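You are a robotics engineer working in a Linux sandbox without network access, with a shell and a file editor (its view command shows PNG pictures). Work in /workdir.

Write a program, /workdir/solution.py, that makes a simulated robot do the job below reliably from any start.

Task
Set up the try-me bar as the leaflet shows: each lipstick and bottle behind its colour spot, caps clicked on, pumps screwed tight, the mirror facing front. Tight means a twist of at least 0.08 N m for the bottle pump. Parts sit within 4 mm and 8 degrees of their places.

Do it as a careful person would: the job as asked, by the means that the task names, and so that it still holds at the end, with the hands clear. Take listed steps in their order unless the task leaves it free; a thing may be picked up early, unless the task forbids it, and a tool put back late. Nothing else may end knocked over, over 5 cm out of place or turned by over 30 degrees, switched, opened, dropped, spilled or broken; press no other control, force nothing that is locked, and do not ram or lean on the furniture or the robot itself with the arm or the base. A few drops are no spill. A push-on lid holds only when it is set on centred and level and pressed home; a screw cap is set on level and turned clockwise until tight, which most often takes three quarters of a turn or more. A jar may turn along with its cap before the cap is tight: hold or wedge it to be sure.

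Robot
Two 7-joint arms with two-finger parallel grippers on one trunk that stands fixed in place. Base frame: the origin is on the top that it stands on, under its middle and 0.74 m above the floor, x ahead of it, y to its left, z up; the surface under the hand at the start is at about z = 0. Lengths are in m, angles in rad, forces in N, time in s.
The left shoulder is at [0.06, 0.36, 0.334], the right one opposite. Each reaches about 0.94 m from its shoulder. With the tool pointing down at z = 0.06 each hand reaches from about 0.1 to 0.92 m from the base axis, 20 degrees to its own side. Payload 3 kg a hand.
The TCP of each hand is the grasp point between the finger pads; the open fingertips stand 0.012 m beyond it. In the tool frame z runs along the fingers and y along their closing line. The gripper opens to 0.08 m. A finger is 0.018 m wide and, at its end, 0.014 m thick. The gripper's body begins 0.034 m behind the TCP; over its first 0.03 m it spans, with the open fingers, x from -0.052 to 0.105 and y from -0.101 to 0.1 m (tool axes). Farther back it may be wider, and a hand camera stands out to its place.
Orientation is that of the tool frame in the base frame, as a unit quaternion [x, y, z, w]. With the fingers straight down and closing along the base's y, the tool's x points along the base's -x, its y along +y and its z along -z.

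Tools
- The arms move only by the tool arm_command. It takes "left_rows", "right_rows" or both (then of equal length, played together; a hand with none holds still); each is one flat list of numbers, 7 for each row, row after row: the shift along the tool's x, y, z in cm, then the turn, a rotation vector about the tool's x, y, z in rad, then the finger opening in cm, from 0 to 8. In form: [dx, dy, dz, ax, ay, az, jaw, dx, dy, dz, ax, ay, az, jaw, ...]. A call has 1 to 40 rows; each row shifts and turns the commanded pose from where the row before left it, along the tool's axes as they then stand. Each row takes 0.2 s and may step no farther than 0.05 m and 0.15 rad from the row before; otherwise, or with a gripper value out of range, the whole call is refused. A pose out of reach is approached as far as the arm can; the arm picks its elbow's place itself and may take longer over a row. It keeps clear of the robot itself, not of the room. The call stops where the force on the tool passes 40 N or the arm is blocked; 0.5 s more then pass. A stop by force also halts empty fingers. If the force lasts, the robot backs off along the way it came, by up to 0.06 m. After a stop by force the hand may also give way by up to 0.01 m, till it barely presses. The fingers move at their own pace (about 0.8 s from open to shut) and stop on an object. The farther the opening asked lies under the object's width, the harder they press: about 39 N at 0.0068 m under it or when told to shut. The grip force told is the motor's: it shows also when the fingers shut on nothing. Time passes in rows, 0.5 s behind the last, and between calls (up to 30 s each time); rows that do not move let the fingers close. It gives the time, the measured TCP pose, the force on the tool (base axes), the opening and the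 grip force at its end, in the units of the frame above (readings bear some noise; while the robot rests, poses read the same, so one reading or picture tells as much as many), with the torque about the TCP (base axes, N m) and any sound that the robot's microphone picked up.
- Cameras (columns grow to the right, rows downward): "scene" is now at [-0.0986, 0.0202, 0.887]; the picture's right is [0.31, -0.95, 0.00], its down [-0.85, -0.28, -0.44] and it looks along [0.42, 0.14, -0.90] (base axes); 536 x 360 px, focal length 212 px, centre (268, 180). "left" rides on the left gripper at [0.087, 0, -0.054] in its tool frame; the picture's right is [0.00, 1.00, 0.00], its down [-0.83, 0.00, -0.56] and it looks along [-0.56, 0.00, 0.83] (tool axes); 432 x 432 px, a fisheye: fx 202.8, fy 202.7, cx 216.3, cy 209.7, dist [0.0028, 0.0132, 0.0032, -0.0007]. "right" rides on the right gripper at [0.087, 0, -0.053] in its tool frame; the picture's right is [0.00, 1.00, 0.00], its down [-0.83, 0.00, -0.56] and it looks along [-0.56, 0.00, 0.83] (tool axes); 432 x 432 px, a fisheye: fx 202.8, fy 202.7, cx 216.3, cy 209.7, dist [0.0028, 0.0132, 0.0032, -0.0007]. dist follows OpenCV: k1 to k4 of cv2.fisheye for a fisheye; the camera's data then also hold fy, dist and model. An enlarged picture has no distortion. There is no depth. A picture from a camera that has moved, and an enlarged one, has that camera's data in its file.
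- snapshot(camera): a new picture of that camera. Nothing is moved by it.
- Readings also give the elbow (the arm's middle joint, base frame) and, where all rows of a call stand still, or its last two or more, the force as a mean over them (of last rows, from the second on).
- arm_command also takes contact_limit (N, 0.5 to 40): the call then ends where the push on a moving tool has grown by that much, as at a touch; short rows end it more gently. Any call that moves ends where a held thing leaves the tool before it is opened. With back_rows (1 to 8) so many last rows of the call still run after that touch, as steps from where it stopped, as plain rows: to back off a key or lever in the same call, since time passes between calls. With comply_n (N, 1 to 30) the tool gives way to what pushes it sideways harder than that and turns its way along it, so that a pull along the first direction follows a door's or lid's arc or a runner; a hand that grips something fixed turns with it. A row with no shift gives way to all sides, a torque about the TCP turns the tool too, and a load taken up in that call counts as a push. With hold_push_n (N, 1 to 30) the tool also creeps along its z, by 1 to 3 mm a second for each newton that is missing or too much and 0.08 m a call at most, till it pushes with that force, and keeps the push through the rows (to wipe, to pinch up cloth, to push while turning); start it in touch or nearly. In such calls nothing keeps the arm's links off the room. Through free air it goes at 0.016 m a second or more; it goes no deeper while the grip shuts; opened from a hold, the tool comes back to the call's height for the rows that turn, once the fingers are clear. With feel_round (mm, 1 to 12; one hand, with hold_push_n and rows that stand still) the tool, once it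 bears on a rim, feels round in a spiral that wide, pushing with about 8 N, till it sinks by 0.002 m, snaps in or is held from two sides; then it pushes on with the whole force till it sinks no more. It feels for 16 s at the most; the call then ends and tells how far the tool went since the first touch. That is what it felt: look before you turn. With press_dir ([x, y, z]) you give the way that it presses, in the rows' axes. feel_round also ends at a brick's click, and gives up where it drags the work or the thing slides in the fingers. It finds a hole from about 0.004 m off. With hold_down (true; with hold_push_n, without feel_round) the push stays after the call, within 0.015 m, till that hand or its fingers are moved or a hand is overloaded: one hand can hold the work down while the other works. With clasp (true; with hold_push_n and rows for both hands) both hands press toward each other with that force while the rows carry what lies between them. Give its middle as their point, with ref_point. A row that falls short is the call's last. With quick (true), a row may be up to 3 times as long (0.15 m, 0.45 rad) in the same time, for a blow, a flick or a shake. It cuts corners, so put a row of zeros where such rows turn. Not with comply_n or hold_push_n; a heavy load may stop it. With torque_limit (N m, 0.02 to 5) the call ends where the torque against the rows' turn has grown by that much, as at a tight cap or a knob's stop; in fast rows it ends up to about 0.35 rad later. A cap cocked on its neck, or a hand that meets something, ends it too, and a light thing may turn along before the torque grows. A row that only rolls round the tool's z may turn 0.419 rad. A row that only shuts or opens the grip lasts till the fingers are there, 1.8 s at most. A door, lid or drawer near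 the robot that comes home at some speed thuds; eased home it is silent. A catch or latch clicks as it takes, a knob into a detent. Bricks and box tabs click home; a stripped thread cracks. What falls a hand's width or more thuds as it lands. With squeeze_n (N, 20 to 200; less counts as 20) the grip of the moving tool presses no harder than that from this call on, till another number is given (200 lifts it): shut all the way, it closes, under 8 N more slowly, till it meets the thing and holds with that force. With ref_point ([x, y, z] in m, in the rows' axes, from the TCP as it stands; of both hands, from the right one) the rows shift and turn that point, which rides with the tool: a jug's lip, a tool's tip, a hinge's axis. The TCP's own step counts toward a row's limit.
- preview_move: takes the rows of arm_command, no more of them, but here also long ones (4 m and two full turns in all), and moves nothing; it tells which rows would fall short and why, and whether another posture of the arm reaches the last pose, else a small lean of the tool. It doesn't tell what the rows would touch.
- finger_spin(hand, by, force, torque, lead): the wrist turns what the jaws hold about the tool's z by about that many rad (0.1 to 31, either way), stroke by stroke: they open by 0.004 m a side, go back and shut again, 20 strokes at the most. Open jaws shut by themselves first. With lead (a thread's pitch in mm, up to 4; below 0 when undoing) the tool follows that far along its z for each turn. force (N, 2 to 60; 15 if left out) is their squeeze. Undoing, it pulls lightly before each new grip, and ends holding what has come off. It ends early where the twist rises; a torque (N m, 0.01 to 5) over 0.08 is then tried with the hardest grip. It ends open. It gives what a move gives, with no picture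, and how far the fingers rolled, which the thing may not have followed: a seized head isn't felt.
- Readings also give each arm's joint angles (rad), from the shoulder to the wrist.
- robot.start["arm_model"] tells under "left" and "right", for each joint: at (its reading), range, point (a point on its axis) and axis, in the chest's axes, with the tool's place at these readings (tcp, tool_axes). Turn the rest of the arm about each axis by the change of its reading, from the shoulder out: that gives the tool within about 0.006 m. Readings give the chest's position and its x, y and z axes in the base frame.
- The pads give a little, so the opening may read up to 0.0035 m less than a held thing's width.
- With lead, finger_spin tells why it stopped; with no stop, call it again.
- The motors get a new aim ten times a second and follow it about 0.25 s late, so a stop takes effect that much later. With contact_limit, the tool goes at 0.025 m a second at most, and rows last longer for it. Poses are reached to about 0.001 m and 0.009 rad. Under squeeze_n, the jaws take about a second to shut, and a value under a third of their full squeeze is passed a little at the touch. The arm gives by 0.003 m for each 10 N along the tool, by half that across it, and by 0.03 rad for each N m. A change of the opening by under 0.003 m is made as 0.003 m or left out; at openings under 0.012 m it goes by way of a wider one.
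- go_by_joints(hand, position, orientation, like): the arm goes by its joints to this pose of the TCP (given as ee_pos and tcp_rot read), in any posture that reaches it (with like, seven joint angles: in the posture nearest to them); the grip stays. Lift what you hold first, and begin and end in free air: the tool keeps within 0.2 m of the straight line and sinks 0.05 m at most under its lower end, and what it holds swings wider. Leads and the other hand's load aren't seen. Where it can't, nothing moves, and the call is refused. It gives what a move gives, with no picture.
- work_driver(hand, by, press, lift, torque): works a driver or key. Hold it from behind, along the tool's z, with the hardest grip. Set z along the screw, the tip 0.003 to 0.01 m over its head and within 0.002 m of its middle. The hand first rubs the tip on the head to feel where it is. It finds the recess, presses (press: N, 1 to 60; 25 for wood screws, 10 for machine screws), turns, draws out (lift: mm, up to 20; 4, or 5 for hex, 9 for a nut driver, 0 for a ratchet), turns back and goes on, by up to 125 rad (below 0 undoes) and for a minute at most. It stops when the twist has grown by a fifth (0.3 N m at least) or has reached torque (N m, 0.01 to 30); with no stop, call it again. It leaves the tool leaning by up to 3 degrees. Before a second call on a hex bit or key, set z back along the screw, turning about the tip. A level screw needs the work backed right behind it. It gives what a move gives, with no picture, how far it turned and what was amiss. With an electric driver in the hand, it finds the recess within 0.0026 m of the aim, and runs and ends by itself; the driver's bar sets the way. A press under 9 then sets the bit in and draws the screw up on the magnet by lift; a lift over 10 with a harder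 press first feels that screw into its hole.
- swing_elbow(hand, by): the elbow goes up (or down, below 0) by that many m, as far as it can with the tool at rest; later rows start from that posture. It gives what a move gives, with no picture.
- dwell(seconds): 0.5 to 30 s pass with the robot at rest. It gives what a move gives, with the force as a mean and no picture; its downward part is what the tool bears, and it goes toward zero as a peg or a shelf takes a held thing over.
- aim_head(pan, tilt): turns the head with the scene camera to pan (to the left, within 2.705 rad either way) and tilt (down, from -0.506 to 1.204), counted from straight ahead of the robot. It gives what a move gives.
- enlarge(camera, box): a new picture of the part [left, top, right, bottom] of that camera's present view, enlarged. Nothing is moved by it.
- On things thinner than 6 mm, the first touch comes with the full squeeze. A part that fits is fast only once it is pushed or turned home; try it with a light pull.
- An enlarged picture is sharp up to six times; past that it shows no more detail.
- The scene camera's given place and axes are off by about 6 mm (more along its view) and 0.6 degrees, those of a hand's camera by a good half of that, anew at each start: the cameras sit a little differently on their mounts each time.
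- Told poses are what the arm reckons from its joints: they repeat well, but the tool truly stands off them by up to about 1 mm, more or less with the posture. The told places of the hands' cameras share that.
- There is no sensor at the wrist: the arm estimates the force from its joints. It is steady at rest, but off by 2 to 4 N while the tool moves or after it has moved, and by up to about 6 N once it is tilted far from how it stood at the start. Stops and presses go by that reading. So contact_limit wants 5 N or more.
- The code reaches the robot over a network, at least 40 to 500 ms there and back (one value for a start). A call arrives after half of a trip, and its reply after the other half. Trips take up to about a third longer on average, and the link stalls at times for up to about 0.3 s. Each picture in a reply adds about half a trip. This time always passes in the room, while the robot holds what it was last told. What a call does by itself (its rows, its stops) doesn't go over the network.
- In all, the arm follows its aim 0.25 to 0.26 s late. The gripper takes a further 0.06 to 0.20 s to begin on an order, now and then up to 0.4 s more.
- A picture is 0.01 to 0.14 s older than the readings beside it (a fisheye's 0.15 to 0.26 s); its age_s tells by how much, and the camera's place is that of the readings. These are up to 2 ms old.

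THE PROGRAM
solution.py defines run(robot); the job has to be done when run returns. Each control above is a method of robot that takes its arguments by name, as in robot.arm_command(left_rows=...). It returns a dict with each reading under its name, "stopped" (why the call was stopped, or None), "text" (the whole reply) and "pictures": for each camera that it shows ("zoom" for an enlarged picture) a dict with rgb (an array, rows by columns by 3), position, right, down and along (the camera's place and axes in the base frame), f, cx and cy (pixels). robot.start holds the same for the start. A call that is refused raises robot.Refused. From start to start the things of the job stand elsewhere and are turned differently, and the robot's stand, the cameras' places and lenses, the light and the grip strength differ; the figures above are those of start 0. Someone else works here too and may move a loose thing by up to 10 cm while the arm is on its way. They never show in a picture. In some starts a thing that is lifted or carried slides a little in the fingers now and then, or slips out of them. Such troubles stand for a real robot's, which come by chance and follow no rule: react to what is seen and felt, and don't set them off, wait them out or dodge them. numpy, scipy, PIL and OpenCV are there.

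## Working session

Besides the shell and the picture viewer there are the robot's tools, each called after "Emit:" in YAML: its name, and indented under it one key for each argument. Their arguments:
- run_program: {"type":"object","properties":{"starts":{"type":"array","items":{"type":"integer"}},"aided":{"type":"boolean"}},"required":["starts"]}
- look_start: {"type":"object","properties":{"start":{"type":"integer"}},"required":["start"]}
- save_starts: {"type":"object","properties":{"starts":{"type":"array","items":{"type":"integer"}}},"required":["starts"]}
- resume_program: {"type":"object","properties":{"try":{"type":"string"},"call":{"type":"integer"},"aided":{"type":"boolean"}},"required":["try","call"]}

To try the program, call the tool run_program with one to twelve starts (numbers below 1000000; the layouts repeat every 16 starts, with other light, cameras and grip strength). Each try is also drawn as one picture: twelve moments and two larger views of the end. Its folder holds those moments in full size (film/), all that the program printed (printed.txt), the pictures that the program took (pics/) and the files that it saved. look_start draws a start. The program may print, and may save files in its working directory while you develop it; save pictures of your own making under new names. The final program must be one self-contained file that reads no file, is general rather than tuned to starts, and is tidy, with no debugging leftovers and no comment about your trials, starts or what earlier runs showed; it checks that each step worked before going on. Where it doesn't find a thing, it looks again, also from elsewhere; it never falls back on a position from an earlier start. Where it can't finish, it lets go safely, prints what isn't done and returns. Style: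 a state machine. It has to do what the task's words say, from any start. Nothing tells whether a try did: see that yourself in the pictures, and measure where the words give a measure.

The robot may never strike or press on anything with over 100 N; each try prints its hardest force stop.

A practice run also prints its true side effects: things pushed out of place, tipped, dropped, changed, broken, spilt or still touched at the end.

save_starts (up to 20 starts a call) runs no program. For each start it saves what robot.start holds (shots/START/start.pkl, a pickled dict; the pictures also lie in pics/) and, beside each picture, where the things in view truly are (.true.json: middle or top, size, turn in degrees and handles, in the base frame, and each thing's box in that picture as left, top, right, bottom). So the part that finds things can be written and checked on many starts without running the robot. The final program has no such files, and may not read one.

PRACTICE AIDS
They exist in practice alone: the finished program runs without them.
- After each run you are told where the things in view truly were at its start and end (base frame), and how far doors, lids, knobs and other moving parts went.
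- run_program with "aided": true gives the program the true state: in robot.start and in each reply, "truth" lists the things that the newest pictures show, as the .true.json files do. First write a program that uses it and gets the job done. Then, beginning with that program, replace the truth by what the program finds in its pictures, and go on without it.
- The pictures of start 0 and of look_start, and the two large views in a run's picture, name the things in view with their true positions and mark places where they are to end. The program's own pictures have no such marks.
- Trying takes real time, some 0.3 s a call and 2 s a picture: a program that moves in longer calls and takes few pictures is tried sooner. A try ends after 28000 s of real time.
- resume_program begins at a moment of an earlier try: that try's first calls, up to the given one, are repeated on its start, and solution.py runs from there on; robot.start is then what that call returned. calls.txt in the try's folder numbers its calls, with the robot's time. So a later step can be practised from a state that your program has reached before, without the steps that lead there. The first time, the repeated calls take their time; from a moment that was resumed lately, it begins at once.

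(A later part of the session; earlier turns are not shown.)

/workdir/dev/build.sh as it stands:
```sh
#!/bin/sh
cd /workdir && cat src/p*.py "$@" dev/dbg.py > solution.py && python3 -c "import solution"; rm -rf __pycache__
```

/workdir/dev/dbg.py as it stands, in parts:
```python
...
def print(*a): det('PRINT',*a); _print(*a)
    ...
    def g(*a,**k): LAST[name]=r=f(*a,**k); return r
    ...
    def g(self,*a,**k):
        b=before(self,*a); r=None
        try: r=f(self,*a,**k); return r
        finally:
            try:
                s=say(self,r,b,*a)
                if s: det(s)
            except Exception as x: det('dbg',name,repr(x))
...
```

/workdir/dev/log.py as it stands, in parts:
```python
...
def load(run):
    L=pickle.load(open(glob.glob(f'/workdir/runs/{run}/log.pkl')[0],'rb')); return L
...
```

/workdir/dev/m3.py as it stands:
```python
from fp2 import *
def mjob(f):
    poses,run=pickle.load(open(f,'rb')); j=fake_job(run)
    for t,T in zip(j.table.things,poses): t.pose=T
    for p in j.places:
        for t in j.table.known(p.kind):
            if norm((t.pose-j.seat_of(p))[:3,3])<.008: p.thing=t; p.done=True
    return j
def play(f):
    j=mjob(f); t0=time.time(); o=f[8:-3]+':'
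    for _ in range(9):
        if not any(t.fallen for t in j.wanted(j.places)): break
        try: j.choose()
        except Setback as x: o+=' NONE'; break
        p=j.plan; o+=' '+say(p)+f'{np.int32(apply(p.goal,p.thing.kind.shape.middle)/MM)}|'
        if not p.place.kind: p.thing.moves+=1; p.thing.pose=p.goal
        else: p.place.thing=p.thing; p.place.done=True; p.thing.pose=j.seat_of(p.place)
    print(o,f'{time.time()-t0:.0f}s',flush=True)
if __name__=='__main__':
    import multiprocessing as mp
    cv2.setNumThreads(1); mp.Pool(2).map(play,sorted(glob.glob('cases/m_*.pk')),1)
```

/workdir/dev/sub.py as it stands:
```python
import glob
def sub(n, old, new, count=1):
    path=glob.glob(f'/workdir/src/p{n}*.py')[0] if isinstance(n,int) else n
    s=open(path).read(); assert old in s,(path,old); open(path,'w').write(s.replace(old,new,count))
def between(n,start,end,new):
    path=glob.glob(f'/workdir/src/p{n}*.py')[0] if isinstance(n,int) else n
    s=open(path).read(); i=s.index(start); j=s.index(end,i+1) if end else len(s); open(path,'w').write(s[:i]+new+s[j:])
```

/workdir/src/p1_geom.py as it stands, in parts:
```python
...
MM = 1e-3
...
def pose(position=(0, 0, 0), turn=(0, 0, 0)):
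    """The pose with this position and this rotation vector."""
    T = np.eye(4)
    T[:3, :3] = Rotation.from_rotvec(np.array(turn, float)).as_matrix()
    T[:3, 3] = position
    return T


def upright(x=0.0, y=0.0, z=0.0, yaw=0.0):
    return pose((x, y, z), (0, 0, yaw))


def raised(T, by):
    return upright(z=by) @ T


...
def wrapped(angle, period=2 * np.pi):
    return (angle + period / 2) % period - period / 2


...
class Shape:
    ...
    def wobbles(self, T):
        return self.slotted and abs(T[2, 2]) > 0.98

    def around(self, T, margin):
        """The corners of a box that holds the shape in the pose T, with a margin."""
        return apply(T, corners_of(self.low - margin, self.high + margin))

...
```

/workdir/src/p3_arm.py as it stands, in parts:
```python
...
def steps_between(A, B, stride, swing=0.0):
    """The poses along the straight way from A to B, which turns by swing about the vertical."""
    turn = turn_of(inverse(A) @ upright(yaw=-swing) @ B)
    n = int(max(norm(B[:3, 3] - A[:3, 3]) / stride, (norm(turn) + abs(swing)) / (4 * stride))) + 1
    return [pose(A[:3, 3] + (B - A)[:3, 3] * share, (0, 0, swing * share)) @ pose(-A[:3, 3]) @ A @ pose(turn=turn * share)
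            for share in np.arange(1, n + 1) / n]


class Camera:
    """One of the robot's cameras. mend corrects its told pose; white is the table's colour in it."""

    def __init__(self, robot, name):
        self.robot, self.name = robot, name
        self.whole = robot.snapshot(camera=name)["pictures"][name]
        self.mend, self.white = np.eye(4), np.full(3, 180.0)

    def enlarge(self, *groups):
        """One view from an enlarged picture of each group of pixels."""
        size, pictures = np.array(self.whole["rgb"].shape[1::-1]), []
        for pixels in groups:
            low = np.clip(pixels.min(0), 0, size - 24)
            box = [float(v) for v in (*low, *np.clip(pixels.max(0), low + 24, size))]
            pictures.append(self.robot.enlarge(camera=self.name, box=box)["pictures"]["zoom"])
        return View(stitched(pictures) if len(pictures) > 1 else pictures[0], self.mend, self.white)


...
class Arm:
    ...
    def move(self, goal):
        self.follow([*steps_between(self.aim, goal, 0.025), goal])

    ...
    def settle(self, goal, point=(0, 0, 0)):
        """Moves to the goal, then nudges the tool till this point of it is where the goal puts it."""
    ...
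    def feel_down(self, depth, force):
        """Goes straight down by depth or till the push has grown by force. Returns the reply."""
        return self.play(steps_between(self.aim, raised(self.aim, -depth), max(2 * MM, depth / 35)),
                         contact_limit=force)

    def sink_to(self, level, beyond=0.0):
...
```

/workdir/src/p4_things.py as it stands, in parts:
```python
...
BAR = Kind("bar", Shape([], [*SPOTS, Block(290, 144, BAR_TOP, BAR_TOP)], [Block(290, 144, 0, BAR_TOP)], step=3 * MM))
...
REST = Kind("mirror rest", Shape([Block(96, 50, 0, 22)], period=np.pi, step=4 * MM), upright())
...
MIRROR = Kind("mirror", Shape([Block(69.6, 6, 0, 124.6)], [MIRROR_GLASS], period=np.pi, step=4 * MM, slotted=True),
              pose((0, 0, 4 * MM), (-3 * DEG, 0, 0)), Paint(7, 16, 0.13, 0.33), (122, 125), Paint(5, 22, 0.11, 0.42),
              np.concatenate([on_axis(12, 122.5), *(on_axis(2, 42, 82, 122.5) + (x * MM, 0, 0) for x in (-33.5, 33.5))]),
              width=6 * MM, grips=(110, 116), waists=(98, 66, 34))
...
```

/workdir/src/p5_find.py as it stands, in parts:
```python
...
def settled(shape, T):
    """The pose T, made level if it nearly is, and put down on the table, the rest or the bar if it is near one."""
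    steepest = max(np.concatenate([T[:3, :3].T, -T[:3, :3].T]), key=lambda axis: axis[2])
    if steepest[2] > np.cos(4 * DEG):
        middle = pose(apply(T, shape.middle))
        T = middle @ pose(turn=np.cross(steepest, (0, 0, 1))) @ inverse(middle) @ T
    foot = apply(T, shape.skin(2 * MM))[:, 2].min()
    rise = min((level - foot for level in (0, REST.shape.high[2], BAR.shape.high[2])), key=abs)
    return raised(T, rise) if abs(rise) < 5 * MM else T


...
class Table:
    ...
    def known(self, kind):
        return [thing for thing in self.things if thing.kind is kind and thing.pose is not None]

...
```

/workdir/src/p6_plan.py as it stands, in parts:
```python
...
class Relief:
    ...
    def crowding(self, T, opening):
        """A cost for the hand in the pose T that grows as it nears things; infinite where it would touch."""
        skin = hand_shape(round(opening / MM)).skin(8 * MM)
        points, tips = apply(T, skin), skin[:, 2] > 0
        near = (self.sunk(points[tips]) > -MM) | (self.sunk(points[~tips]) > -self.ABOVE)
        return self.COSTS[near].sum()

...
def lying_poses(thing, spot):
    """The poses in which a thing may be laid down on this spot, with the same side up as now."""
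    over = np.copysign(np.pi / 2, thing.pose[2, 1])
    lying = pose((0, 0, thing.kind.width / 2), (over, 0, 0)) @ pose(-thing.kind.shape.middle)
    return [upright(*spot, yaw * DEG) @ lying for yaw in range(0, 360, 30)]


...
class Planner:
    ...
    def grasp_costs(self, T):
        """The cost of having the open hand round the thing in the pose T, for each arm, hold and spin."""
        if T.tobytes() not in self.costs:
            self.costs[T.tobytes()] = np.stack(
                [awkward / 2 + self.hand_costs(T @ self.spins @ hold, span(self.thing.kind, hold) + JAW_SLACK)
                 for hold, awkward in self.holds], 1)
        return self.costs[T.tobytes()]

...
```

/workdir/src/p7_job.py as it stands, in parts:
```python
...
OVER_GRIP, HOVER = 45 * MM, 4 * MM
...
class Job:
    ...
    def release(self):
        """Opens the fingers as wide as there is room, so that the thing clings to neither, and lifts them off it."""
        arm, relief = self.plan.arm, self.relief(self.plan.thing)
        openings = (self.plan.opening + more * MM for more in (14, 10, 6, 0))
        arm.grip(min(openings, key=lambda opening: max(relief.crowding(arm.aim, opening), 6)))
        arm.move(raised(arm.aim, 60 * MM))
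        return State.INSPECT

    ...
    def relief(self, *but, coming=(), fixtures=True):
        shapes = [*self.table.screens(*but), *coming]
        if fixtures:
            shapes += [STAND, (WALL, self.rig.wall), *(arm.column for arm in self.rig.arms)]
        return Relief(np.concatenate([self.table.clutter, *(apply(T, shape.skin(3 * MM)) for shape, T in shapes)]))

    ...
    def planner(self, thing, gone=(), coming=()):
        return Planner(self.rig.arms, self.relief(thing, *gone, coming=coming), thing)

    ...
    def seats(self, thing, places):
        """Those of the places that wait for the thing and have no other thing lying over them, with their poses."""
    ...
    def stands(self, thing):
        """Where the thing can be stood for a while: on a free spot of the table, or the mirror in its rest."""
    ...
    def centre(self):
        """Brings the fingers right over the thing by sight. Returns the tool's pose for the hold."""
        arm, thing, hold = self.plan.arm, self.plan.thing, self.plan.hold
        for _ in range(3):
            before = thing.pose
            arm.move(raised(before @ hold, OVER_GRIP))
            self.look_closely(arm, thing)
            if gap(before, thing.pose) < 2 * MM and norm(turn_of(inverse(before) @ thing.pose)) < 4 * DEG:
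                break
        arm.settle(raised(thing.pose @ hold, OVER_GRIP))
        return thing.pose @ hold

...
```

```bash
cd /workdir/dev; cat > ed21.py <<'EOF'
from sub import *
sub(3,'''class Camera:''','''def drawn_up(T, by):
    """The tool's pose T, lifted by this height along the faces of its pads."""
    up = np.array([0, 0, 1]) - T[2, 1] * T[:3, 1]
    return pose(by * up / up[2]) @ T


class Camera:''')
sub(3,'''        """Goes straight down by depth or till the push has grown by force. Returns the reply."""
        return self.play(steps_between(self.aim, raised(self.aim, -depth), max(2 * MM, depth / 35)),
                         contact_limit=force)
''','''        """Goes down by depth or till the push has grown by force."""
        goal = (raised if self.holding else drawn_up)(self.aim, -depth)
        self.play(steps_between(self.aim, goal, max(2 * MM, depth / 35)), contact_limit=force)
''')
sub(7,'arm.move(raised(before @ hold, OVER_GRIP))','arm.move(drawn_up(before @ hold, OVER_GRIP))')
sub(7,'arm.settle(raised(thing.pose @ hold, OVER_GRIP))','arm.settle(drawn_up(thing.pose @ hold, OVER_GRIP))')
sub(7,'''max(relief.crowding(arm.aim, opening), 6)))
        arm.move(raised(arm.aim, 60 * MM))''','''max(relief.crowding(arm.aim, opening), 6)))
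        arm.move(drawn_up(arm.aim, 60 * MM))''')
sub(5,'''    rise = min((level - foot for level in (0, REST.shape.high[2], BAR.shape.high[2])), key=abs)
''','''    levels = 0, MIRROR.stance[2, 3] * shape.wobbles(T), REST.shape.high[2], BAR.shape.high[2]
    rise = min((level - foot for level in levels), key=abs)
''')
EOF
python3 ed21.py; cat > m7.py <<'EOF'
from m3 import *
L=load('030_start63'); i=[i for i,e in enumerate(L) if e['tag']=='survey'][-1]
pickle.dump((L[i]['things'],'030_start63'),open('cases/m_030_start63_x.pk','wb'))
j=mjob('cases/m_030_start63_x.pk'); th=j.table.known(MIRROR)[0]; P=j.planner(th); print(th.pose)
tk=P.grasp_costs(th.pose).min(-1)
G=[P.grasp_costs(T).min(-1) for _,T in j.stands(th)+j.seats(th,j.places)]
for k,(h,c) in enumerate(P.holds):
    if tk[:,k].min()<np.inf: print(np.round(h[:3,3]/MM),np.round(h[:3,2],2),tk[:,k],*[g[:,k] for g in G])
EOF
python3 m7.py
```

```text
[[ 0.    1.    0.09  0.3 ]
 [-0.   -0.09  1.    0.23]
 [ 1.   -0.    0.    0.03]
 [ 0.    0.    0.    1.  ]]
[22.  0. 98.] [-1.  0. -0.] [ inf 9.64] [inf inf] [inf inf] [inf inf]
[22.  0. 98.] [-0.96  0.    0.28] [ inf 9.63] [inf inf] [inf inf] [inf inf]
[22. -0. 98.] [-1.  0. -0.] [  inf 10.01] [inf inf] [inf inf] [inf inf]
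[22. -0. 98.] [-0.96  0.    0.28] [ inf 9.47] [inf inf] [inf inf] [inf inf]
[22.  0. 66.] [-0.96  0.   -0.28] [  inf 10.81] [inf inf] [inf inf] [inf inf]
[22.  0. 66.] [-1.  0. -0.] [  inf 10.63] [inf inf] [inf inf] [inf inf]
[22.  0. 66.] [-0.96  0.    0.28] [  inf 10.63] [inf inf] [inf inf] [inf inf]
[22. -0. 66.] [-0.96  0.   -0.28] [  inf 11.31] [inf inf] [inf inf] [inf inf]
[22. -0. 66.] [-1.  0. -0.] [  inf 10.69] [inf inf] [inf inf] [inf inf]
[22. -0. 66.] [-0.96  0.    0.28] [  inf 10.22] [inf inf] [inf inf] [inf inf]
[22. -0. 66.] [-0.85  0.    0.53] [  inf 11.71] [inf inf] [inf inf] [inf inf]
[22.  0. 34.] [-0.96  0.   -0.28] [  inf 11.64] [inf inf] [inf inf] [inf inf]
[22.  0. 34.] [-1.  0. -0.] [  inf 11.63] [inf inf] [inf inf] [inf inf]
[22.  0. 34.] [-0.85  0.    0.53] [10.01   inf] [inf inf] [inf inf] [inf inf]
[22. -0. 34.] [-0.96  0.   -0.28] [  inf 11.94] [inf inf] [inf inf] [inf inf]
[22. -0. 34.] [-1.  0. -0.] [  inf 11.41] [inf inf] [inf inf] [inf inf]
[22. -0. 34.] [-0.96  0.    0.28] [inf 11.] [inf inf] [inf inf] [inf inf]
[22. -0. 34.] [-0.85  0.    0.53] [  inf 12.48] [inf inf] [inf inf] [inf inf]
```

```bash
cd /workdir/dev; cat > ed22.py <<'EOF'
from sub import *
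sub(6,'''    over = np.copysign(np.pi / 2, thing.pose[2, 1])
    lying = pose((0, 0, thing.kind.width / 2), (over, 0, 0)) @ pose(-thing.kind.shape.middle)
''','''    shape, roll = thing.kind.shape, np.arctan2(*thing.pose[2, :2])
    lying = pose(turn=(np.pi / 2, 0, 0)) @ upright(yaw=roll - wrapped(roll, np.pi / 2)) @ pose(-shape.middle)
    lying = raised(lying, -shape.around(lying, 0)[:, 2].min())
''')
EOF
python3 ed22.py; timeout 570 python3 m3.py | cut -c1-330
```

```text
024_start36_170: mir_R90 lean21/32 h34 w70[ 550 -464    3]| mir*R57 lean40/50 h98 w70[426 272  66]| 11s
024_start35_79: mir PUSH[-3 63]L59 lean0/0 h144 w6[424 341   3]| mir_L62 lean16/16 h34 w70[389 461  25]| mir*L30 lean48/42 h98 w70[389 461  66]| 16s
025_start109_76: mir_L76 lean36/48 h66 w70[495 515   3]| mir*L43 lean32/58 h98 w70[280 478  66]| 7s
028_start48_61: mir_L62 lean17/16 h66 w70[412 468  25]| mir*L30 lean48/42 h98 w70[412 468  66]| 8s
028_start49_130: mir_L68 lean32/32 h98 w70[311 498  25]| mir*L34 lean40/50 h98 w70[311 498  66]| 8s
028_start53_133: mirL32 lean48/42 h98 w70[373  21  72]| 0s
028_start53_126: mir_L62 lean16/16 h98 w70[355 530   3]| mirL32 lean48/42 h98 w70[373  21  72]| 7s
028_start55_82: mir*L32 lean27/50 h98 w70[356 325  66]| 1s
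028_start53_86: mir_L63 lean3/16 h98 w70[355 530   3]| mirL33 lean48/42 h98 w70[373  21  72]| 6s
028_start61_174: mir*L48 lean43/34 h98 w70[281 475  66]| 0s
028_start59_173: mir_L91 lean36/48 h34 w70[445 385   3]| mir*L45 lean32/58 h66 w70[281 404  66]| 7s
030_start63_x: mir_R53 lean0/0 h98 w6[200 235  34]| mir*L28 lean40/50 h98 w6[277 354  66]| 7s
028_start63_48: mir_R74 lean0/0 h34 w70[277 354  25]| mir*L36 lean40/50 h98 w70[277 354  66]| rub PUSH[37 41]L34 lean0/0 h-19 w20[477 383   9]| mirR6 lean0/0 h110 w6[377 -20  72]| pluR3 lean0/0 h41 w20[295 -80  51]| corR9 lean12/12 h41 w20[299  51  51]| petR8 lean0/0 h41 w20[297 -14  51]| rub*L64 lean32/58 h31 w20[200 235  35]| 
```

```bash
cd /workdir; cp -r src dev/old/src_031; dev/build.sh dev/drop2.py
```

```text
(no output)
```

Emit:
run_program:
  starts: [64,66,67,69,70,73,74,76,79]
  aided: true

```text
start 64: the program ran to its end; ended at 2839 s after 1430 calls; force stops 0; side effects: none; picture: runs/031_start64/film.png
truly, at the start (base frame, m): try-me bar middle [0.369, 0.036, 0.016], turned -95.0 degrees; ruby tester lipstick middle [0.454, 0.269, 0.035], turned -114.0 degrees; coral tester lipstick middle [0.334, 0.216, 0.035], turned -17.0 degrees; petal tester lipstick middle [0.386, 0.258, 0.035], turned -124.0 degrees; plum tester lipstick middle [0.253, 0.235, 0.035], turned -99.0 degrees; buff tester bottle middle [0.543, -0.147, 0.037], turned -104.0 degrees; pecan tester bottle middle [0.318, -0.178, 0.037], turned 139.0 degrees; tester mirror middle [0.416, 0.469, 0.067], turned -95.0 degrees; swab pot middle [0.607, -0.157, 0.039], turned 51.0 degrees; lipstick cap middle [0.248, 0.11, 0.021], turned 140.0 degrees; lipstick cap middle [0.215, 0.054, 0.021], turned 85.0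 degrees; lipstick cap middle [0.25, -0.031, 0.021], turned 82.0 degrees; bottle pump middle [0.185, -0.155, 0.052], turned -52.0 degrees; bottle pump middle [0.224, -0.206, 0.052], turned -52.0 degrees; try-me bar leaflet middle [0.589, 0.127, 0.133], turned -90.0 degrees; broad security case middle [0.445, -0.39, 0.038], turned -86.0 degrees
truly, at the end (base frame, m): try-me bar middle [0.369, 0.036, 0.016], turned -95.0 degrees; ruby tester lipstick middle [0.349, 0.137, 0.051], turned -95.0 degrees; coral tester lipstick middle [0.344, 0.072, 0.051], turned 85.0 degrees; petal tester lipstick middle [0.338, 0.006, 0.051], turned 175.0 degrees; plum tester lipstick middle [0.333, -0.06, 0.051], turned 85.0 degrees; buff tester bottle middle [0.418, 0.145, 0.047], turned -95.0 degrees; pecan tester bottle middle [0.413, 0.079, 0.047], turned -94.0 degrees; tester mirror middle [0.418, -0.004, 0.073], turned -94.0 degrees; swab pot middle [0.682, -0.122, 0.018], turned 115.0 degrees; lipstick cap middle [0.333, -0.06, 0.073], turned -106.0 degrees; lipstick cap middle [0.344, 0.072, 0.073], turned -133.0 degrees; lipstick cap middle [0.338, 0.006, 0.073], turned 79.0 degrees; lipstick cap middle [0.349, 0.137, 0.073], turned -57.0 degrees; bottle pump middle [0.413, 0.079, 0.074], turned 77.0 degrees; bottle pump middle [0.418, 0.145, 0.074], turned 25.0 degrees
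DROP swab pot row 3 swa.pot[ 682. -122.   18.]/90
carry: lost
examine: the swab pot is not in sight
examine: the swab pot is not in sight
DROP buff bottle row 3 swa.pot[ 682. -122.   18.]/90
carry: lost
DROP pump row 1 swa.pot[ 682. -122.   18.]/90
carry: lost
choose: the swab pot is not in sight, or not in reach
choose: the swab pot is not in sight, or not in reach
choose: the swab pot is not in sight, or not in reach
DROP cap row 4 swa.pot[ 682. -122.   18.]/90 lip.cap[260.  60.  11.]/90
carry: lost
carry: the left hand has lost what it held
Not done: pump of the buff bottle, pump of the pecan bottle, swab pot

start 66: the program ran to its end; ended at 2455 s after 1226 calls; force stops 0; side effects: none; picture: runs/031_start66/film.png
truly, at the start (base frame, m): try-me bar middle [0.367, 0.031, 0.016], turned -92.0 degrees; ruby tester lipstick middle [0.367, 0.223, 0.035], turned -55.0 degrees; coral tester lipstick middle [0.257, 0.253, 0.035], turned 59.0 degrees; petal tester lipstick middle [0.428, 0.292, 0.035], turned -92.0 degrees; plum tester lipstick middle [0.28, 0.316, 0.035], turned 85.0 degrees; buff tester bottle middle [0.431, -0.309, 0.037], turned -75.0 degrees; pecan tester bottle middle [0.386, -0.162, 0.037], turned -82.0 degrees; tester mirror middle [0.446, 0.419, 0.067], turned -121.0 degrees; swab pot middle [0.508, -0.233, 0.039], turned 117.0 degrees; lipstick cap middle [0.194, 0.139, 0.021], turned 113.0 degrees; lipstick cap middle [0.217, 0.064, 0.021], turned 76.0 degrees; lipstick cap middle [0.218, 0.018, 0.021], turned 88.0 degrees; lipstick cap middle [0.161, -0.02, 0.021], turned -48.0 degrees; bottle pump middle [0.279, -0.209, 0.052], turned -114.0 degrees; bottle pump middle [0.253, -0.267, 0.052], turned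 -114.0 degrees; mirror rest middle [0.443, 0.421, 0.011], turned -121.0 degrees
truly, at the end (base frame, m): try-me bar middle [0.367, 0.031, 0.016], turned -92.0 degrees; ruby tester lipstick middle [0.336, 0.149, 0.042], turned -33.0 degrees; coral tester lipstick middle [0.34, 0.065, 0.051], turned -92.0 degrees; petal tester lipstick middle [0.338, 0.0, 0.051], turned -92.0 degrees; plum tester lipstick middle [0.335, -0.066, 0.051], turned -2.0 degrees; buff tester bottle middle [0.411, 0.141, 0.047], turned -92.0 degrees; pecan tester bottle middle [0.408, 0.076, 0.047], turned 88.0 degrees; tester mirror middle [0.42, -0.008, 0.073], turned -92.0 degrees; swab pot middle [0.478, 0.053, 0.018], turned -6.0 degrees; lipstick cap middle [0.335, -0.066, 0.073], turned 108.0 degrees; lipstick cap middle [0.34, 0.065, 0.073], turned 67.0 degrees; lipstick cap middle [0.338, 0.0, 0.073], turned 82.0 degrees; lipstick cap middle [0.161, -0.02, 0.021], turned -48.0 degrees; bottle pump middle [0.411, 0.141, 0.074], turned 28.0 degrees; bottle pump middle [0.408, 0.076, 0.074], turned -3.0 degrees
DROP swab pot row 10 swa.pot[478.  53.  18.]/90
carry: lost
choose: the swab pot is not in sight, or not in reach
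choose: the swab pot is not in sight, or not in reach
choose: the swab pot is not in sight, or not in reach
DROP petal lipstick row 5 swa.pot[478.  53.  18.]/90
carry: lost
DROP ruby lipstick row 6 rub.lip[347. 163.  67.]/30 swa.pot[478.  53.  18.]/90
carry: lost
DROP cap row 6 rub.lip[336. 149.  42.]/90 swa.pot[478.  53.  18.]/90
carry: lost
reach: the cap is not where it should be
choose: the ruby lipstick is not in sight, or not in reach
choose: the ruby lipstick is not in sight, or not in reach
choose: the ruby lipstick is not in sight, or not in reach
Not done: pump of the buff bottle, pump of the pecan bottle, swab pot, ruby lipstick, cap of the ruby lipstick

start 67: the program ran to its end; ended at 1545 s after 889 calls; force stops 0; side effects: none; picture: runs/031_start67/film.png
truly, at the start (base frame, m): try-me bar middle [0.35, 0.051, 0.016], turned -87.0 degrees; ruby tester lipstick middle [0.242, 0.251, 0.035], turned -95.0 degrees; coral tester lipstick middle [0.2, 0.199, 0.035], turned -167.0 degrees; petal tester lipstick middle [0.291, 0.259, 0.035], turned 40.0 degrees; plum tester lipstick middle [0.274, 0.346, 0.035], turned -51.0 degrees; buff tester bottle middle [0.35, -0.312, 0.037], turned -110.0 degrees; pecan tester bottle middle [0.359, -0.146, 0.037], turned -80.0 degrees; tester mirror middle [0.392, 0.463, 0.067], turned -94.0 degrees; swab pot middle [0.544, -0.166, 0.039], turned 125.0 degrees; lipstick cap middle [0.143, 0.128, 0.021], turned 42.0 degrees; lipstick cap middle [0.216, 0.109, 0.021], turned 92.0 degrees; lipstick cap middle [0.183, 0.039, 0.021], turned 67.0 degrees; lipstick cap middle [0.203, -0.005, 0.021], turned 87.0 degrees; bottle pump middle [0.274, -0.15, 0.052], turned -87.0 degrees;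 bottle pump middle [0.278, -0.214, 0.052], turned -87.0 degrees; try-me bar leaflet middle [0.566, 0.129, 0.133], turned -88.0 degrees
truly, at the end (base frame, m): try-me bar middle [0.35, 0.051, 0.016], turned -87.0 degrees; ruby tester lipstick middle [0.317, 0.148, 0.051], turned -177.0 degrees; coral tester lipstick middle [0.321, 0.083, 0.051], turned 92.0 degrees; petal tester lipstick middle [0.323, 0.016, 0.051], turned -177.0 degrees; plum tester lipstick middle [0.327, -0.049, 0.051], turned -87.0 degrees; buff tester bottle middle [0.384, 0.164, 0.047], turned -87.0 degrees; pecan tester bottle middle [0.387, 0.099, 0.047], turned 93.0 degrees; tester mirror middle [0.407, 0.017, 0.072], turned -87.0 degrees; swab pot middle [0.395, -0.06, 0.051], turned 68.0 degrees; lipstick cap middle [0.317, 0.148, 0.073], turned -1.0 degrees; lipstick cap middle [0.323, 0.016, 0.073], turned 98.0 degrees; lipstick cap middle [0.321, 0.083, 0.073], turned -128.0 degrees; lipstick cap middle [0.327, -0.049, 0.073], turned -47.0 degrees; bottle pump middle [0.384, 0.164, 0.074], turned 33.0 degrees; bottle pump middle [0.387, 0.099, 0.074], turned 152.0 degrees
DROP pump row 2 
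carry: lost
DROP plum lipstick row 3 
carry: lost
DROP cap row 6 lip.cap[162. 150.  11.]/90
carry: lost
Not done: pump of the buff bottle, pump of the pecan bottle

start 69: the program ran to its end; ended at 2263 s after 1282 calls; force stops 0; side effects: none; picture: runs/031_start69/film.png
truly, at the start (base frame, m): try-me bar middle [0.325, 0.063, 0.016], turned -95.0 degrees; ruby tester lipstick middle [0.363, 0.247, 0.035], turned -75.0 degrees; coral tester lipstick middle [0.217, 0.28, 0.035], turned -103.0 degrees; petal tester lipstick middle [0.443, 0.16, 0.035], turned -85.0 degrees; plum tester lipstick middle [0.292, 0.387, 0.035], turned -81.0 degrees; buff tester bottle middle [0.327, -0.249, 0.037], turned -112.0 degrees; pecan tester bottle middle [0.292, -0.184, 0.037], turned -54.0 degrees; tester mirror middle [0.467, 0.358, 0.067], turned -76.0 degrees; swab pot middle [0.404, -0.149, 0.039], turned 164.0 degrees; lipstick cap middle [0.17, 0.221, 0.021], turned 7.0 degrees; lipstick cap middle [0.196, 0.171, 0.021], turned 125.0 degrees; lipstick cap middle [0.158, 0.082, 0.021], turned 72.0 degrees; lipstick cap middle [0.114, 0.09, 0.021], turned 53.0 degrees; bottle pump middle [0.171, -0.152, 0.052], turned -53.0 degrees; bottle pump middle [0.209, -0.203, 0.052], turned -53.0 degrees; mirror rest middle [0.464, 0.357, 0.011], turned -76.0 degrees
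truly, at the end (base frame, m): try-me bar middle [0.325, 0.063, 0.016], turned -95.0 degrees; ruby tester lipstick middle [0.305, 0.165, 0.051], turned -95.0 degrees; coral tester lipstick middle [0.3, 0.098, 0.051], turned 85.0 degrees; petal tester lipstick middle [0.293, 0.032, 0.051], turned -95.0 degrees; plum tester lipstick middle [0.288, -0.033, 0.051], turned -5.0 degrees; buff tester bottle middle [0.375, 0.171, 0.047], turned -95.0 degrees; pecan tester bottle middle [0.369, 0.106, 0.047], turned -5.0 degrees; tester mirror middle [0.374, 0.022, 0.073], turned -95.0 degrees; swab pot middle [0.266, -0.31, 0.018], turned -103.0 degrees; lipstick cap middle [0.3, 0.098, 0.073], turned -101.0 degrees; lipstick cap middle [0.293, 0.032, 0.073], turned 3.0 degrees; lipstick cap middle [0.288, -0.033, 0.073], turned -101.0 degrees; lipstick cap middle [0.305, 0.165, 0.073], turned -45.0 degrees; bottle pump middle [0.369, 0.106, 0.074], turned 25.0 degrees; bottle pump middle [0.375, 0.171, 0.074], turned 70.0 degrees; shipping label middle [0.17, 0.74, 0.075], turned -90.0 degrees
DROP petal lipstick row 2 
carry: lost
DROP pecan bottle row 10 
carry: lost
DROP swab pot row 6 swa.pot[ 266. -310.   18.]/90
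carry: lost
choose: the swab pot is not in sight, or not in reach
choose: the swab pot is not in sight, or not in reach
choose: the swab pot is not in sight, or not in reach
DROP plum lipstick row 2 plu.lip[268. 362.  10.]/90 swa.pot[ 266. -310.   18.]/90
carry: lost
reach: the plum lipstick is not where it should be
Not done: pump of the buff bottle, pump of the pecan bottle, swab pot

start 70: the program ran to its end; ended at 2203 s after 1110 calls; force stops 0; side effects: none; picture: runs/031_start70/film.png
truly, at the start (base frame, m): try-me bar middle [0.382, 0.073, 0.016], turned -78.0 degrees; ruby tester lipstick middle [0.482, 0.341, 0.035], turned -90.0 degrees; coral tester lipstick middle [0.302, 0.306, 0.035], turned -103.0 degrees; petal tester lipstick middle [0.355, 0.327, 0.035], turned -107.0 degrees; plum tester lipstick middle [0.229, 0.253, 0.035], turned -43.0 degrees; buff tester bottle middle [0.438, -0.183, 0.037], turned -11.0 degrees; pecan tester bottle middle [0.437, -0.122, 0.037], turned -82.0 degrees; tester mirror middle [0.393, 0.485, 0.067], turned -57.0 degrees; swab pot middle [0.556, -0.183, 0.039], turned 88.0 degrees; lipstick cap middle [0.193, 0.102, 0.021], turned 28.0 degrees; lipstick cap middle [0.216, 0.177, 0.021], turned 35.0 degrees; lipstick cap middle [0.238, 0.028, 0.021], turned 73.0 degrees; bottle pump middle [0.357, -0.185, 0.052], turned -96.0 degrees; bottle pump middle [0.35, -0.248, 0.052], turned -96.0 degrees; try-me bar leaflet middle [0.642, 0.122, 0.133], turned -90.0 degrees; pump holder middle [0.354, -0.216, 0.028], turned -96.0 degrees
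truly, at the end (base frame, m): try-me bar middle [0.382, 0.073, 0.016], turned -78.0 degrees; ruby tester lipstick middle [0.334, 0.164, 0.051], turned -168.0 degrees; coral tester lipstick middle [0.348, 0.1, 0.051], turned 102.0 degrees; petal tester lipstick middle [0.361, 0.036, 0.051], turned 102.0 degrees; plum tester lipstick middle [0.376, -0.03, 0.051], turned -168.0 degrees; buff tester bottle middle [0.398, 0.192, 0.047], turned 102.0 degrees; pecan tester bottle middle [0.411, 0.127, 0.047], turned -168.0 degrees; tester mirror middle [0.438, 0.048, 0.073], turned -78.0 degrees; swab pot middle [0.444, -0.028, 0.051], turned 24.0 degrees; lipstick cap middle [0.376, -0.03, 0.073], turned -154.0 degrees; lipstick cap middle [0.361, 0.036, 0.073], turned 45.0 degrees; lipstick cap middle [0.348, 0.1, 0.073], turned 176.0 degrees; lipstick cap middle [0.334, 0.164, 0.073], turned 100.0 degrees; bottle pump middle [0.411, 0.127, 0.074], turned 178.0 degrees; bottle pump middle [0.398, 0.192, 0.074], turned -2.0 degrees
DROP swab pot row 8 swa.pot[443. -31.  49.]/93
carry: lost
DROP mirror row 10 rub.lip[527. 372.  10.]/90 tes.mir[474. 308.   3.]/90
carry: lost
DROP petal lipstick row 1 
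carry: lost
DROP cap row 3 lip.cap[252.   9.  11.]/90
carry: lost
Not done: pump of the buff bottle, pump of the pecan bottle

start 73: the program ran to its end; ended at 2381 s after 1243 calls; force stops 1, the hardest at 40 N; side effects: none; picture: runs/031_start73/film.png
truly, at the start (base frame, m): try-me bar middle [0.348, -0.021, 0.016], turned -112.0 degrees; ruby tester lipstick middle [0.463, 0.182, 0.035], turned -105.0 degrees; coral tester lipstick middle [0.188, 0.167, 0.035], turned -126.0 degrees; petal tester lipstick middle [0.301, 0.236, 0.035], turned 13.0 degrees; plum tester lipstick middle [0.364, 0.215, 0.035], turned -58.0 degrees; buff tester bottle middle [0.441, -0.337, 0.037], turned -131.0 degrees; pecan tester bottle middle [0.356, -0.251, 0.037], turned -74.0 degrees; tester mirror middle [0.375, 0.389, 0.067], turned -82.0 degrees; swab pot middle [0.449, -0.241, 0.039], turned 87.0 degrees; bottle pump middle [0.283, -0.265, 0.052], turned -93.0 degrees; bottle pump middle [0.28, -0.329, 0.052], turned -93.0 degrees; broad security case middle [0.395, -0.44, 0.038], turned -86.0 degrees; try-me bar leaflet middle [0.592, -0.046, 0.133], turned -90.0 degrees; pump holder middle [0.282, -0.297, 0.028], turned -93.0 degrees; tall security case middle [0.285, -0.46, 0.054], turned -84.0 degrees; slim security case middle [0.395, -0.545, 0.046], turned -98.0 degrees
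truly, at the end (base frame, m): try-me bar middle [0.348, -0.021, 0.016], turned -112.0 degrees; ruby tester lipstick middle [0.359, 0.081, 0.051], turned -111.0 degrees; coral tester lipstick middle [0.335, 0.02, 0.051], turned 68.0 degrees; petal tester lipstick middle [0.31, -0.041, 0.051], turned -22.0 degrees; plum tester lipstick middle [0.285, -0.103, 0.051], turned -112.0 degrees; buff tester bottle middle [0.426, 0.068, 0.047], turned -112.0 degrees; pecan tester bottle middle [0.403, 0.007, 0.047], turned -111.0 degrees; tester mirror middle [0.383, -0.073, 0.073], turned -112.0 degrees; swab pot middle [0.344, -0.14, 0.051], turned 35.0 degrees; lipstick cap middle [0.285, -0.103, 0.073], turned -47.0 degrees; lipstick cap middle [0.31, -0.041, 0.073], turned -56.0 degrees; lipstick cap middle [0.359, 0.081, 0.073], turned -65.0 degrees; lipstick cap middle [0.335, 0.02, 0.073], turned 6.0 degrees; bottle pump middle [0.403, 0.007, 0.074], turned 146.0 degrees; bottle pump middle [0.426, 0.068, 0.074], turned -81.0 degrees
DROP pecan bottle row 4 pec.bot[ 353. -249.   18.]/90
carry: lost
DROP pump row 5 bot.pum[ 288. -182.   23.]/60
carry: lost
DROP mirror row 5 tes.mir[439. 515.   3.]/90
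carry: lost
DROP cap row 8 lip.cap[172.  11.  11.]/90
carry: lost
Not done: pump of the buff bottle, pump of the pecan bottle

start 74: the program ran to its end; ended at 2098 s after 1116 calls; force stops 0; side effects: none; picture: runs/031_start74/film.png
truly, at the start (base frame, m): try-me bar middle [0.357, 0.045, 0.016], turned -85.0 degrees; ruby tester lipstick middle [0.385, 0.309, 0.035], turned -37.0 degrees; coral tester lipstick middle [0.426, 0.302, 0.035], turned -175.0 degrees; petal tester lipstick middle [0.31, 0.247, 0.035], turned -80.0 degrees; plum tester lipstick middle [0.224, 0.338, 0.035], turned -109.0 degrees; buff tester bottle middle [0.437, -0.307, 0.037], turned -79.0 degrees; pecan tester bottle middle [0.431, -0.215, 0.037], turned -91.0 degrees; tester mirror middle [0.348, 0.471, 0.067], turned -74.0 degrees; swab pot middle [0.522, -0.199, 0.039], turned 108.0 degrees; lipstick cap middle [0.181, 0.102, 0.021], turned 80.0 degrees; lipstick cap middle [0.197, -0.036, 0.021], turned -32.0 degrees; lipstick cap middle [0.2, 0.038, 0.021], turned 70.0 degrees; lipstick cap middle [0.255, -0.146, 0.021], turned 86.0 degrees; bottle pump middle [0.342, -0.188, 0.052], turned -112.0 degrees; bottle pump middle [0.318, -0.247, 0.052], turned -112.0 degrees; pump holder middle [0.33, -0.218, 0.028], turned -112.0 degrees
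truly, at the end (base frame, m): try-me bar middle [0.357, 0.045, 0.016], turned -85.0 degrees; ruby tester lipstick middle [0.32, 0.141, 0.051], turned -85.0 degrees; coral tester lipstick middle [0.326, 0.076, 0.051], turned -175.0 degrees; petal tester lipstick middle [0.332, 0.01, 0.051], turned -175.0 degrees; plum tester lipstick middle [0.167, 0.358, 0.01], turned -28.0 degrees; buff tester bottle middle [0.387, 0.161, 0.047], turned 96.0 degrees; pecan tester bottle middle [0.392, 0.095, 0.047], turned 95.0 degrees; tester mirror middle [0.414, 0.014, 0.073], turned -85.0 degrees; swab pot middle [0.406, -0.063, 0.051], turned 84.0 degrees; lipstick cap middle [0.181, 0.102, 0.021], turned 80.0 degrees; lipstick cap middle [0.332, 0.01, 0.073], turned 180.0 degrees; lipstick cap middle [0.326, 0.076, 0.073], turned -62.0 degrees; lipstick cap middle [0.32, 0.141, 0.073], turned -30.0 degrees; bottle pump middle [0.392, 0.095, 0.074], turned -176.0 degrees; bottle pump middle [0.387, 0.161, 0.074], turned 96.0 degrees
carry: the right hand has lost what it held
DROP pump row 1 
carry: lost
DROP mirror row 2 
carry: lost
DROP ruby lipstick row 4 
carry: lost
DROP plum lipstick row 3 plu.lip[167. 358.  10.]/90
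carry: lost
choose: the plum lipstick is not in sight, or not in reach
choose: the plum lipstick is not in sight, or not in reach
choose: the plum lipstick is not in sight, or not in reach
Not done: pump of the buff bottle, pump of the pecan bottle, plum lipstick, cap of the plum lipstick

start 76: the program ran to its end; ended at 1391 s after 785 calls; force stops 0; side effects: none; picture: runs/031_start76/film.png
truly, at the start (base frame, m): try-me bar middle [0.369, 0.055, 0.016], turned -85.0 degrees; ruby tester lipstick middle [0.464, 0.237, 0.035], turned -68.0 degrees; coral tester lipstick middle [0.246, 0.227, 0.035], turned -136.0 degrees; petal tester lipstick middle [0.401, 0.272, 0.035], turned -105.0 degrees; plum tester lipstick middle [0.299, 0.264, 0.035], turned -5.0 degrees; buff tester bottle middle [0.344, -0.186, 0.037], turned -101.0 degrees; pecan tester bottle middle [0.419, -0.188, 0.037], turned -89.0 degrees; tester mirror middle [0.477, 0.428, 0.067], turned -93.0 degrees; swab pot middle [0.574, -0.225, 0.039], turned 62.0 degrees; lipstick cap middle [0.228, 0.143, 0.021], turned 116.0 degrees; lipstick cap middle [0.204, 0.064, 0.021], turned 105.0 degrees; lipstick cap middle [0.214, 0.018, 0.021], turned 93.0 degrees; lipstick cap middle [0.221, -0.071, 0.021], turned 103.0 degrees; bottle pump middle [0.227, -0.137, 0.052], turned -109.0 degrees; bottle pump middle [0.206, -0.198, 0.052], turned -109.0 degrees; try-me bar leaflet middle [0.614, 0.063, 0.133], turned -84.0 degrees
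truly, at the end (base frame, m): try-me bar middle [0.369, 0.055, 0.016], turned -85.0 degrees; ruby tester lipstick middle [0.334, 0.152, 0.051], turned -85.0 degrees; coral tester lipstick middle [0.339, 0.085, 0.051], turned 94.0 degrees; petal tester lipstick middle [0.344, 0.02, 0.051], turned 4.0 degrees; plum tester lipstick middle [0.35, -0.046, 0.051], turned -175.0 degrees; buff tester bottle middle [0.4, 0.17, 0.047], turned -175.0 degrees; pecan tester bottle middle [0.406, 0.104, 0.047], turned -85.0 degrees; tester mirror middle [0.426, 0.024, 0.073], turned -85.0 degrees; swab pot middle [0.418, -0.054, 0.051], turned 36.0 degrees; lipstick cap middle [0.35, -0.046, 0.073], turned 117.0 degrees; lipstick cap middle [0.344, 0.02, 0.073], turned 111.0 degrees; lipstick cap middle [0.339, 0.085, 0.073], turned -13.0 degrees; lipstick cap middle [0.334, 0.152, 0.073], turned 36.0 degrees; bottle pump middle [0.4, 0.17, 0.074], turned 35.0 degrees; bottle pump middle [0.406, 0.104, 0.074], turned -55.0 degrees
DROP coral lipstick row 2 
carry: lost
DROP cap row 1 lip.cap[222. -11.  11.]/90
carry: lost
Not done: pump of the buff bottle, pump of the pecan bottle

start 79: the program ran to its end; ended at 2760 s after 1451 calls; force stops 0; side effects: none; picture: runs/031_start79/film.png
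truly, at the start (base frame, m): try-me bar middle [0.327, 0.017, 0.016], turned -92.0 degrees; ruby tester lipstick middle [0.358, 0.317, 0.035], turned -74.0 degrees; coral tester lipstick middle [0.201, 0.173, 0.035], turned -133.0 degrees; petal tester lipstick middle [0.325, 0.191, 0.035], turned -91.0 degrees; plum tester lipstick middle [0.223, 0.234, 0.035], turned -78.0 degrees; buff tester bottle middle [0.512, -0.255, 0.037], turned 33.0 degrees; pecan tester bottle middle [0.37, -0.201, 0.037], turned -50.0 degrees; tester mirror middle [0.281, 0.355, 0.067], turned -97.0 degrees; swab pot middle [0.41, -0.27, 0.039], turned 108.0 degrees; bottle pump middle [0.294, -0.194, 0.052], turned -95.0 degrees; bottle pump middle [0.289, -0.258, 0.052], turned -95.0 degrees; try-me bar leaflet middle [0.526, 0.07, 0.133], turned -87.0 degrees; broad security case middle [0.395, -0.44, 0.038], turned -86.0 degrees; mirror rest middle [0.278, 0.355, 0.011], turned -97.0 degrees; pump holder middle [0.291, -0.226, 0.028], turned -95.0 degrees
truly, at the end (base frame, m): try-me bar middle [0.327, 0.017, 0.016], turned -92.0 degrees; ruby tester lipstick middle [0.303, 0.117, 0.051], turned 88.0 degrees; coral tester lipstick middle [0.3, 0.051, 0.051], turned -92.0 degrees; petal tester lipstick middle [0.299, -0.015, 0.051], turned -1.0 degrees; plum tester lipstick middle [0.297, -0.08, 0.051], turned 178.0 degrees; buff tester bottle middle [0.567, -0.213, 0.018], turned 43.0 degrees; pecan tester bottle middle [0.369, 0.063, 0.047], turned -91.0 degrees; tester mirror middle [0.379, -0.02, 0.073], turned -91.0 degrees; swab pot middle [0.364, -0.096, 0.051], turned -49.0 degrees; lipstick cap middle [0.159, 0.569, 0.011], turned 89.0 degrees; lipstick cap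 middle [0.299, -0.015, 0.073], turned -6.0 degrees; lipstick cap middle [0.297, -0.08, 0.073], turned 5.0 degrees; lipstick cap middle [0.303, 0.117, 0.073], turned -76.0 degrees; bottle pump middle [0.369, 0.063, 0.074], turned 43.0 degrees; bottle pump middle [0.289, -0.258, 0.052], turned -95.0 degrees; shipping label middle [0.17, 0.64, 0.075], turned -90.0 degrees
truly, parts that move: shipping carton back top flap turns from 90 (shut) to 0 (open) degrees: 0 at the start, 0 to 0 on the way, 0 at the end; shipping carton back wall turns from 90 (shut) to 0 (open) degrees: 178 at the start, 178 to 178 on the way, 178 at the end
DROP buff bottle row 3 buf.bot[ 567. -213.   18.]/90
carry: lost
carry: the right hand has lost what it held
choose: the buff bottle is not in sight, or not in reach
choose: the buff bottle is not in sight, or not in reach
choose: the buff bottle is not in sight, or not in reach
DROP petal lipstick row 6 buf.bot[ 567. -213.   18.]/90
carry: lost
reach: the cap is not where it should be
DROP cap row 10 buf.bot[ 567. -213.   18.]/90
carry: lost
carry: the left hand has lost what it held
examine: the cap is not in sight
examine: the cap is not in sight
choose: the cap is not in sight, or not in reach
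choose: the cap is not in sight, or not in reach
choose: the cap is not in sight, or not in reach
verify: the coral lipstick is no longer in its place
Not done: buff bottle, pump of the buff bottle, pump of the pecan bottle, cap of the coral lipstick
```

```bash
cd /workdir; wc -l src/*; ls; ls runs 2>/dev/null | tail -20
```

```text
   197 src/p1_geom.py
   252 src/p2_view.py
   248 src/p3_arm.py
   111 src/p4_things.py
   399 src/p5_find.py
   303 src/p6_plan.py
   562 src/p7_job.py
  2072 total
dev
mont.py
pics
runs
shots
solution.py
src
start0
v
029_start125
029_start126
030_start49
030_start50
030_start51
030_start53
030_start55
030_start58
030_start59
030_start61
030_start63
031_start64
031_start66
031_start67
031_start69
031_start70
031_start73
031_start74
031_start76
031_start79
```

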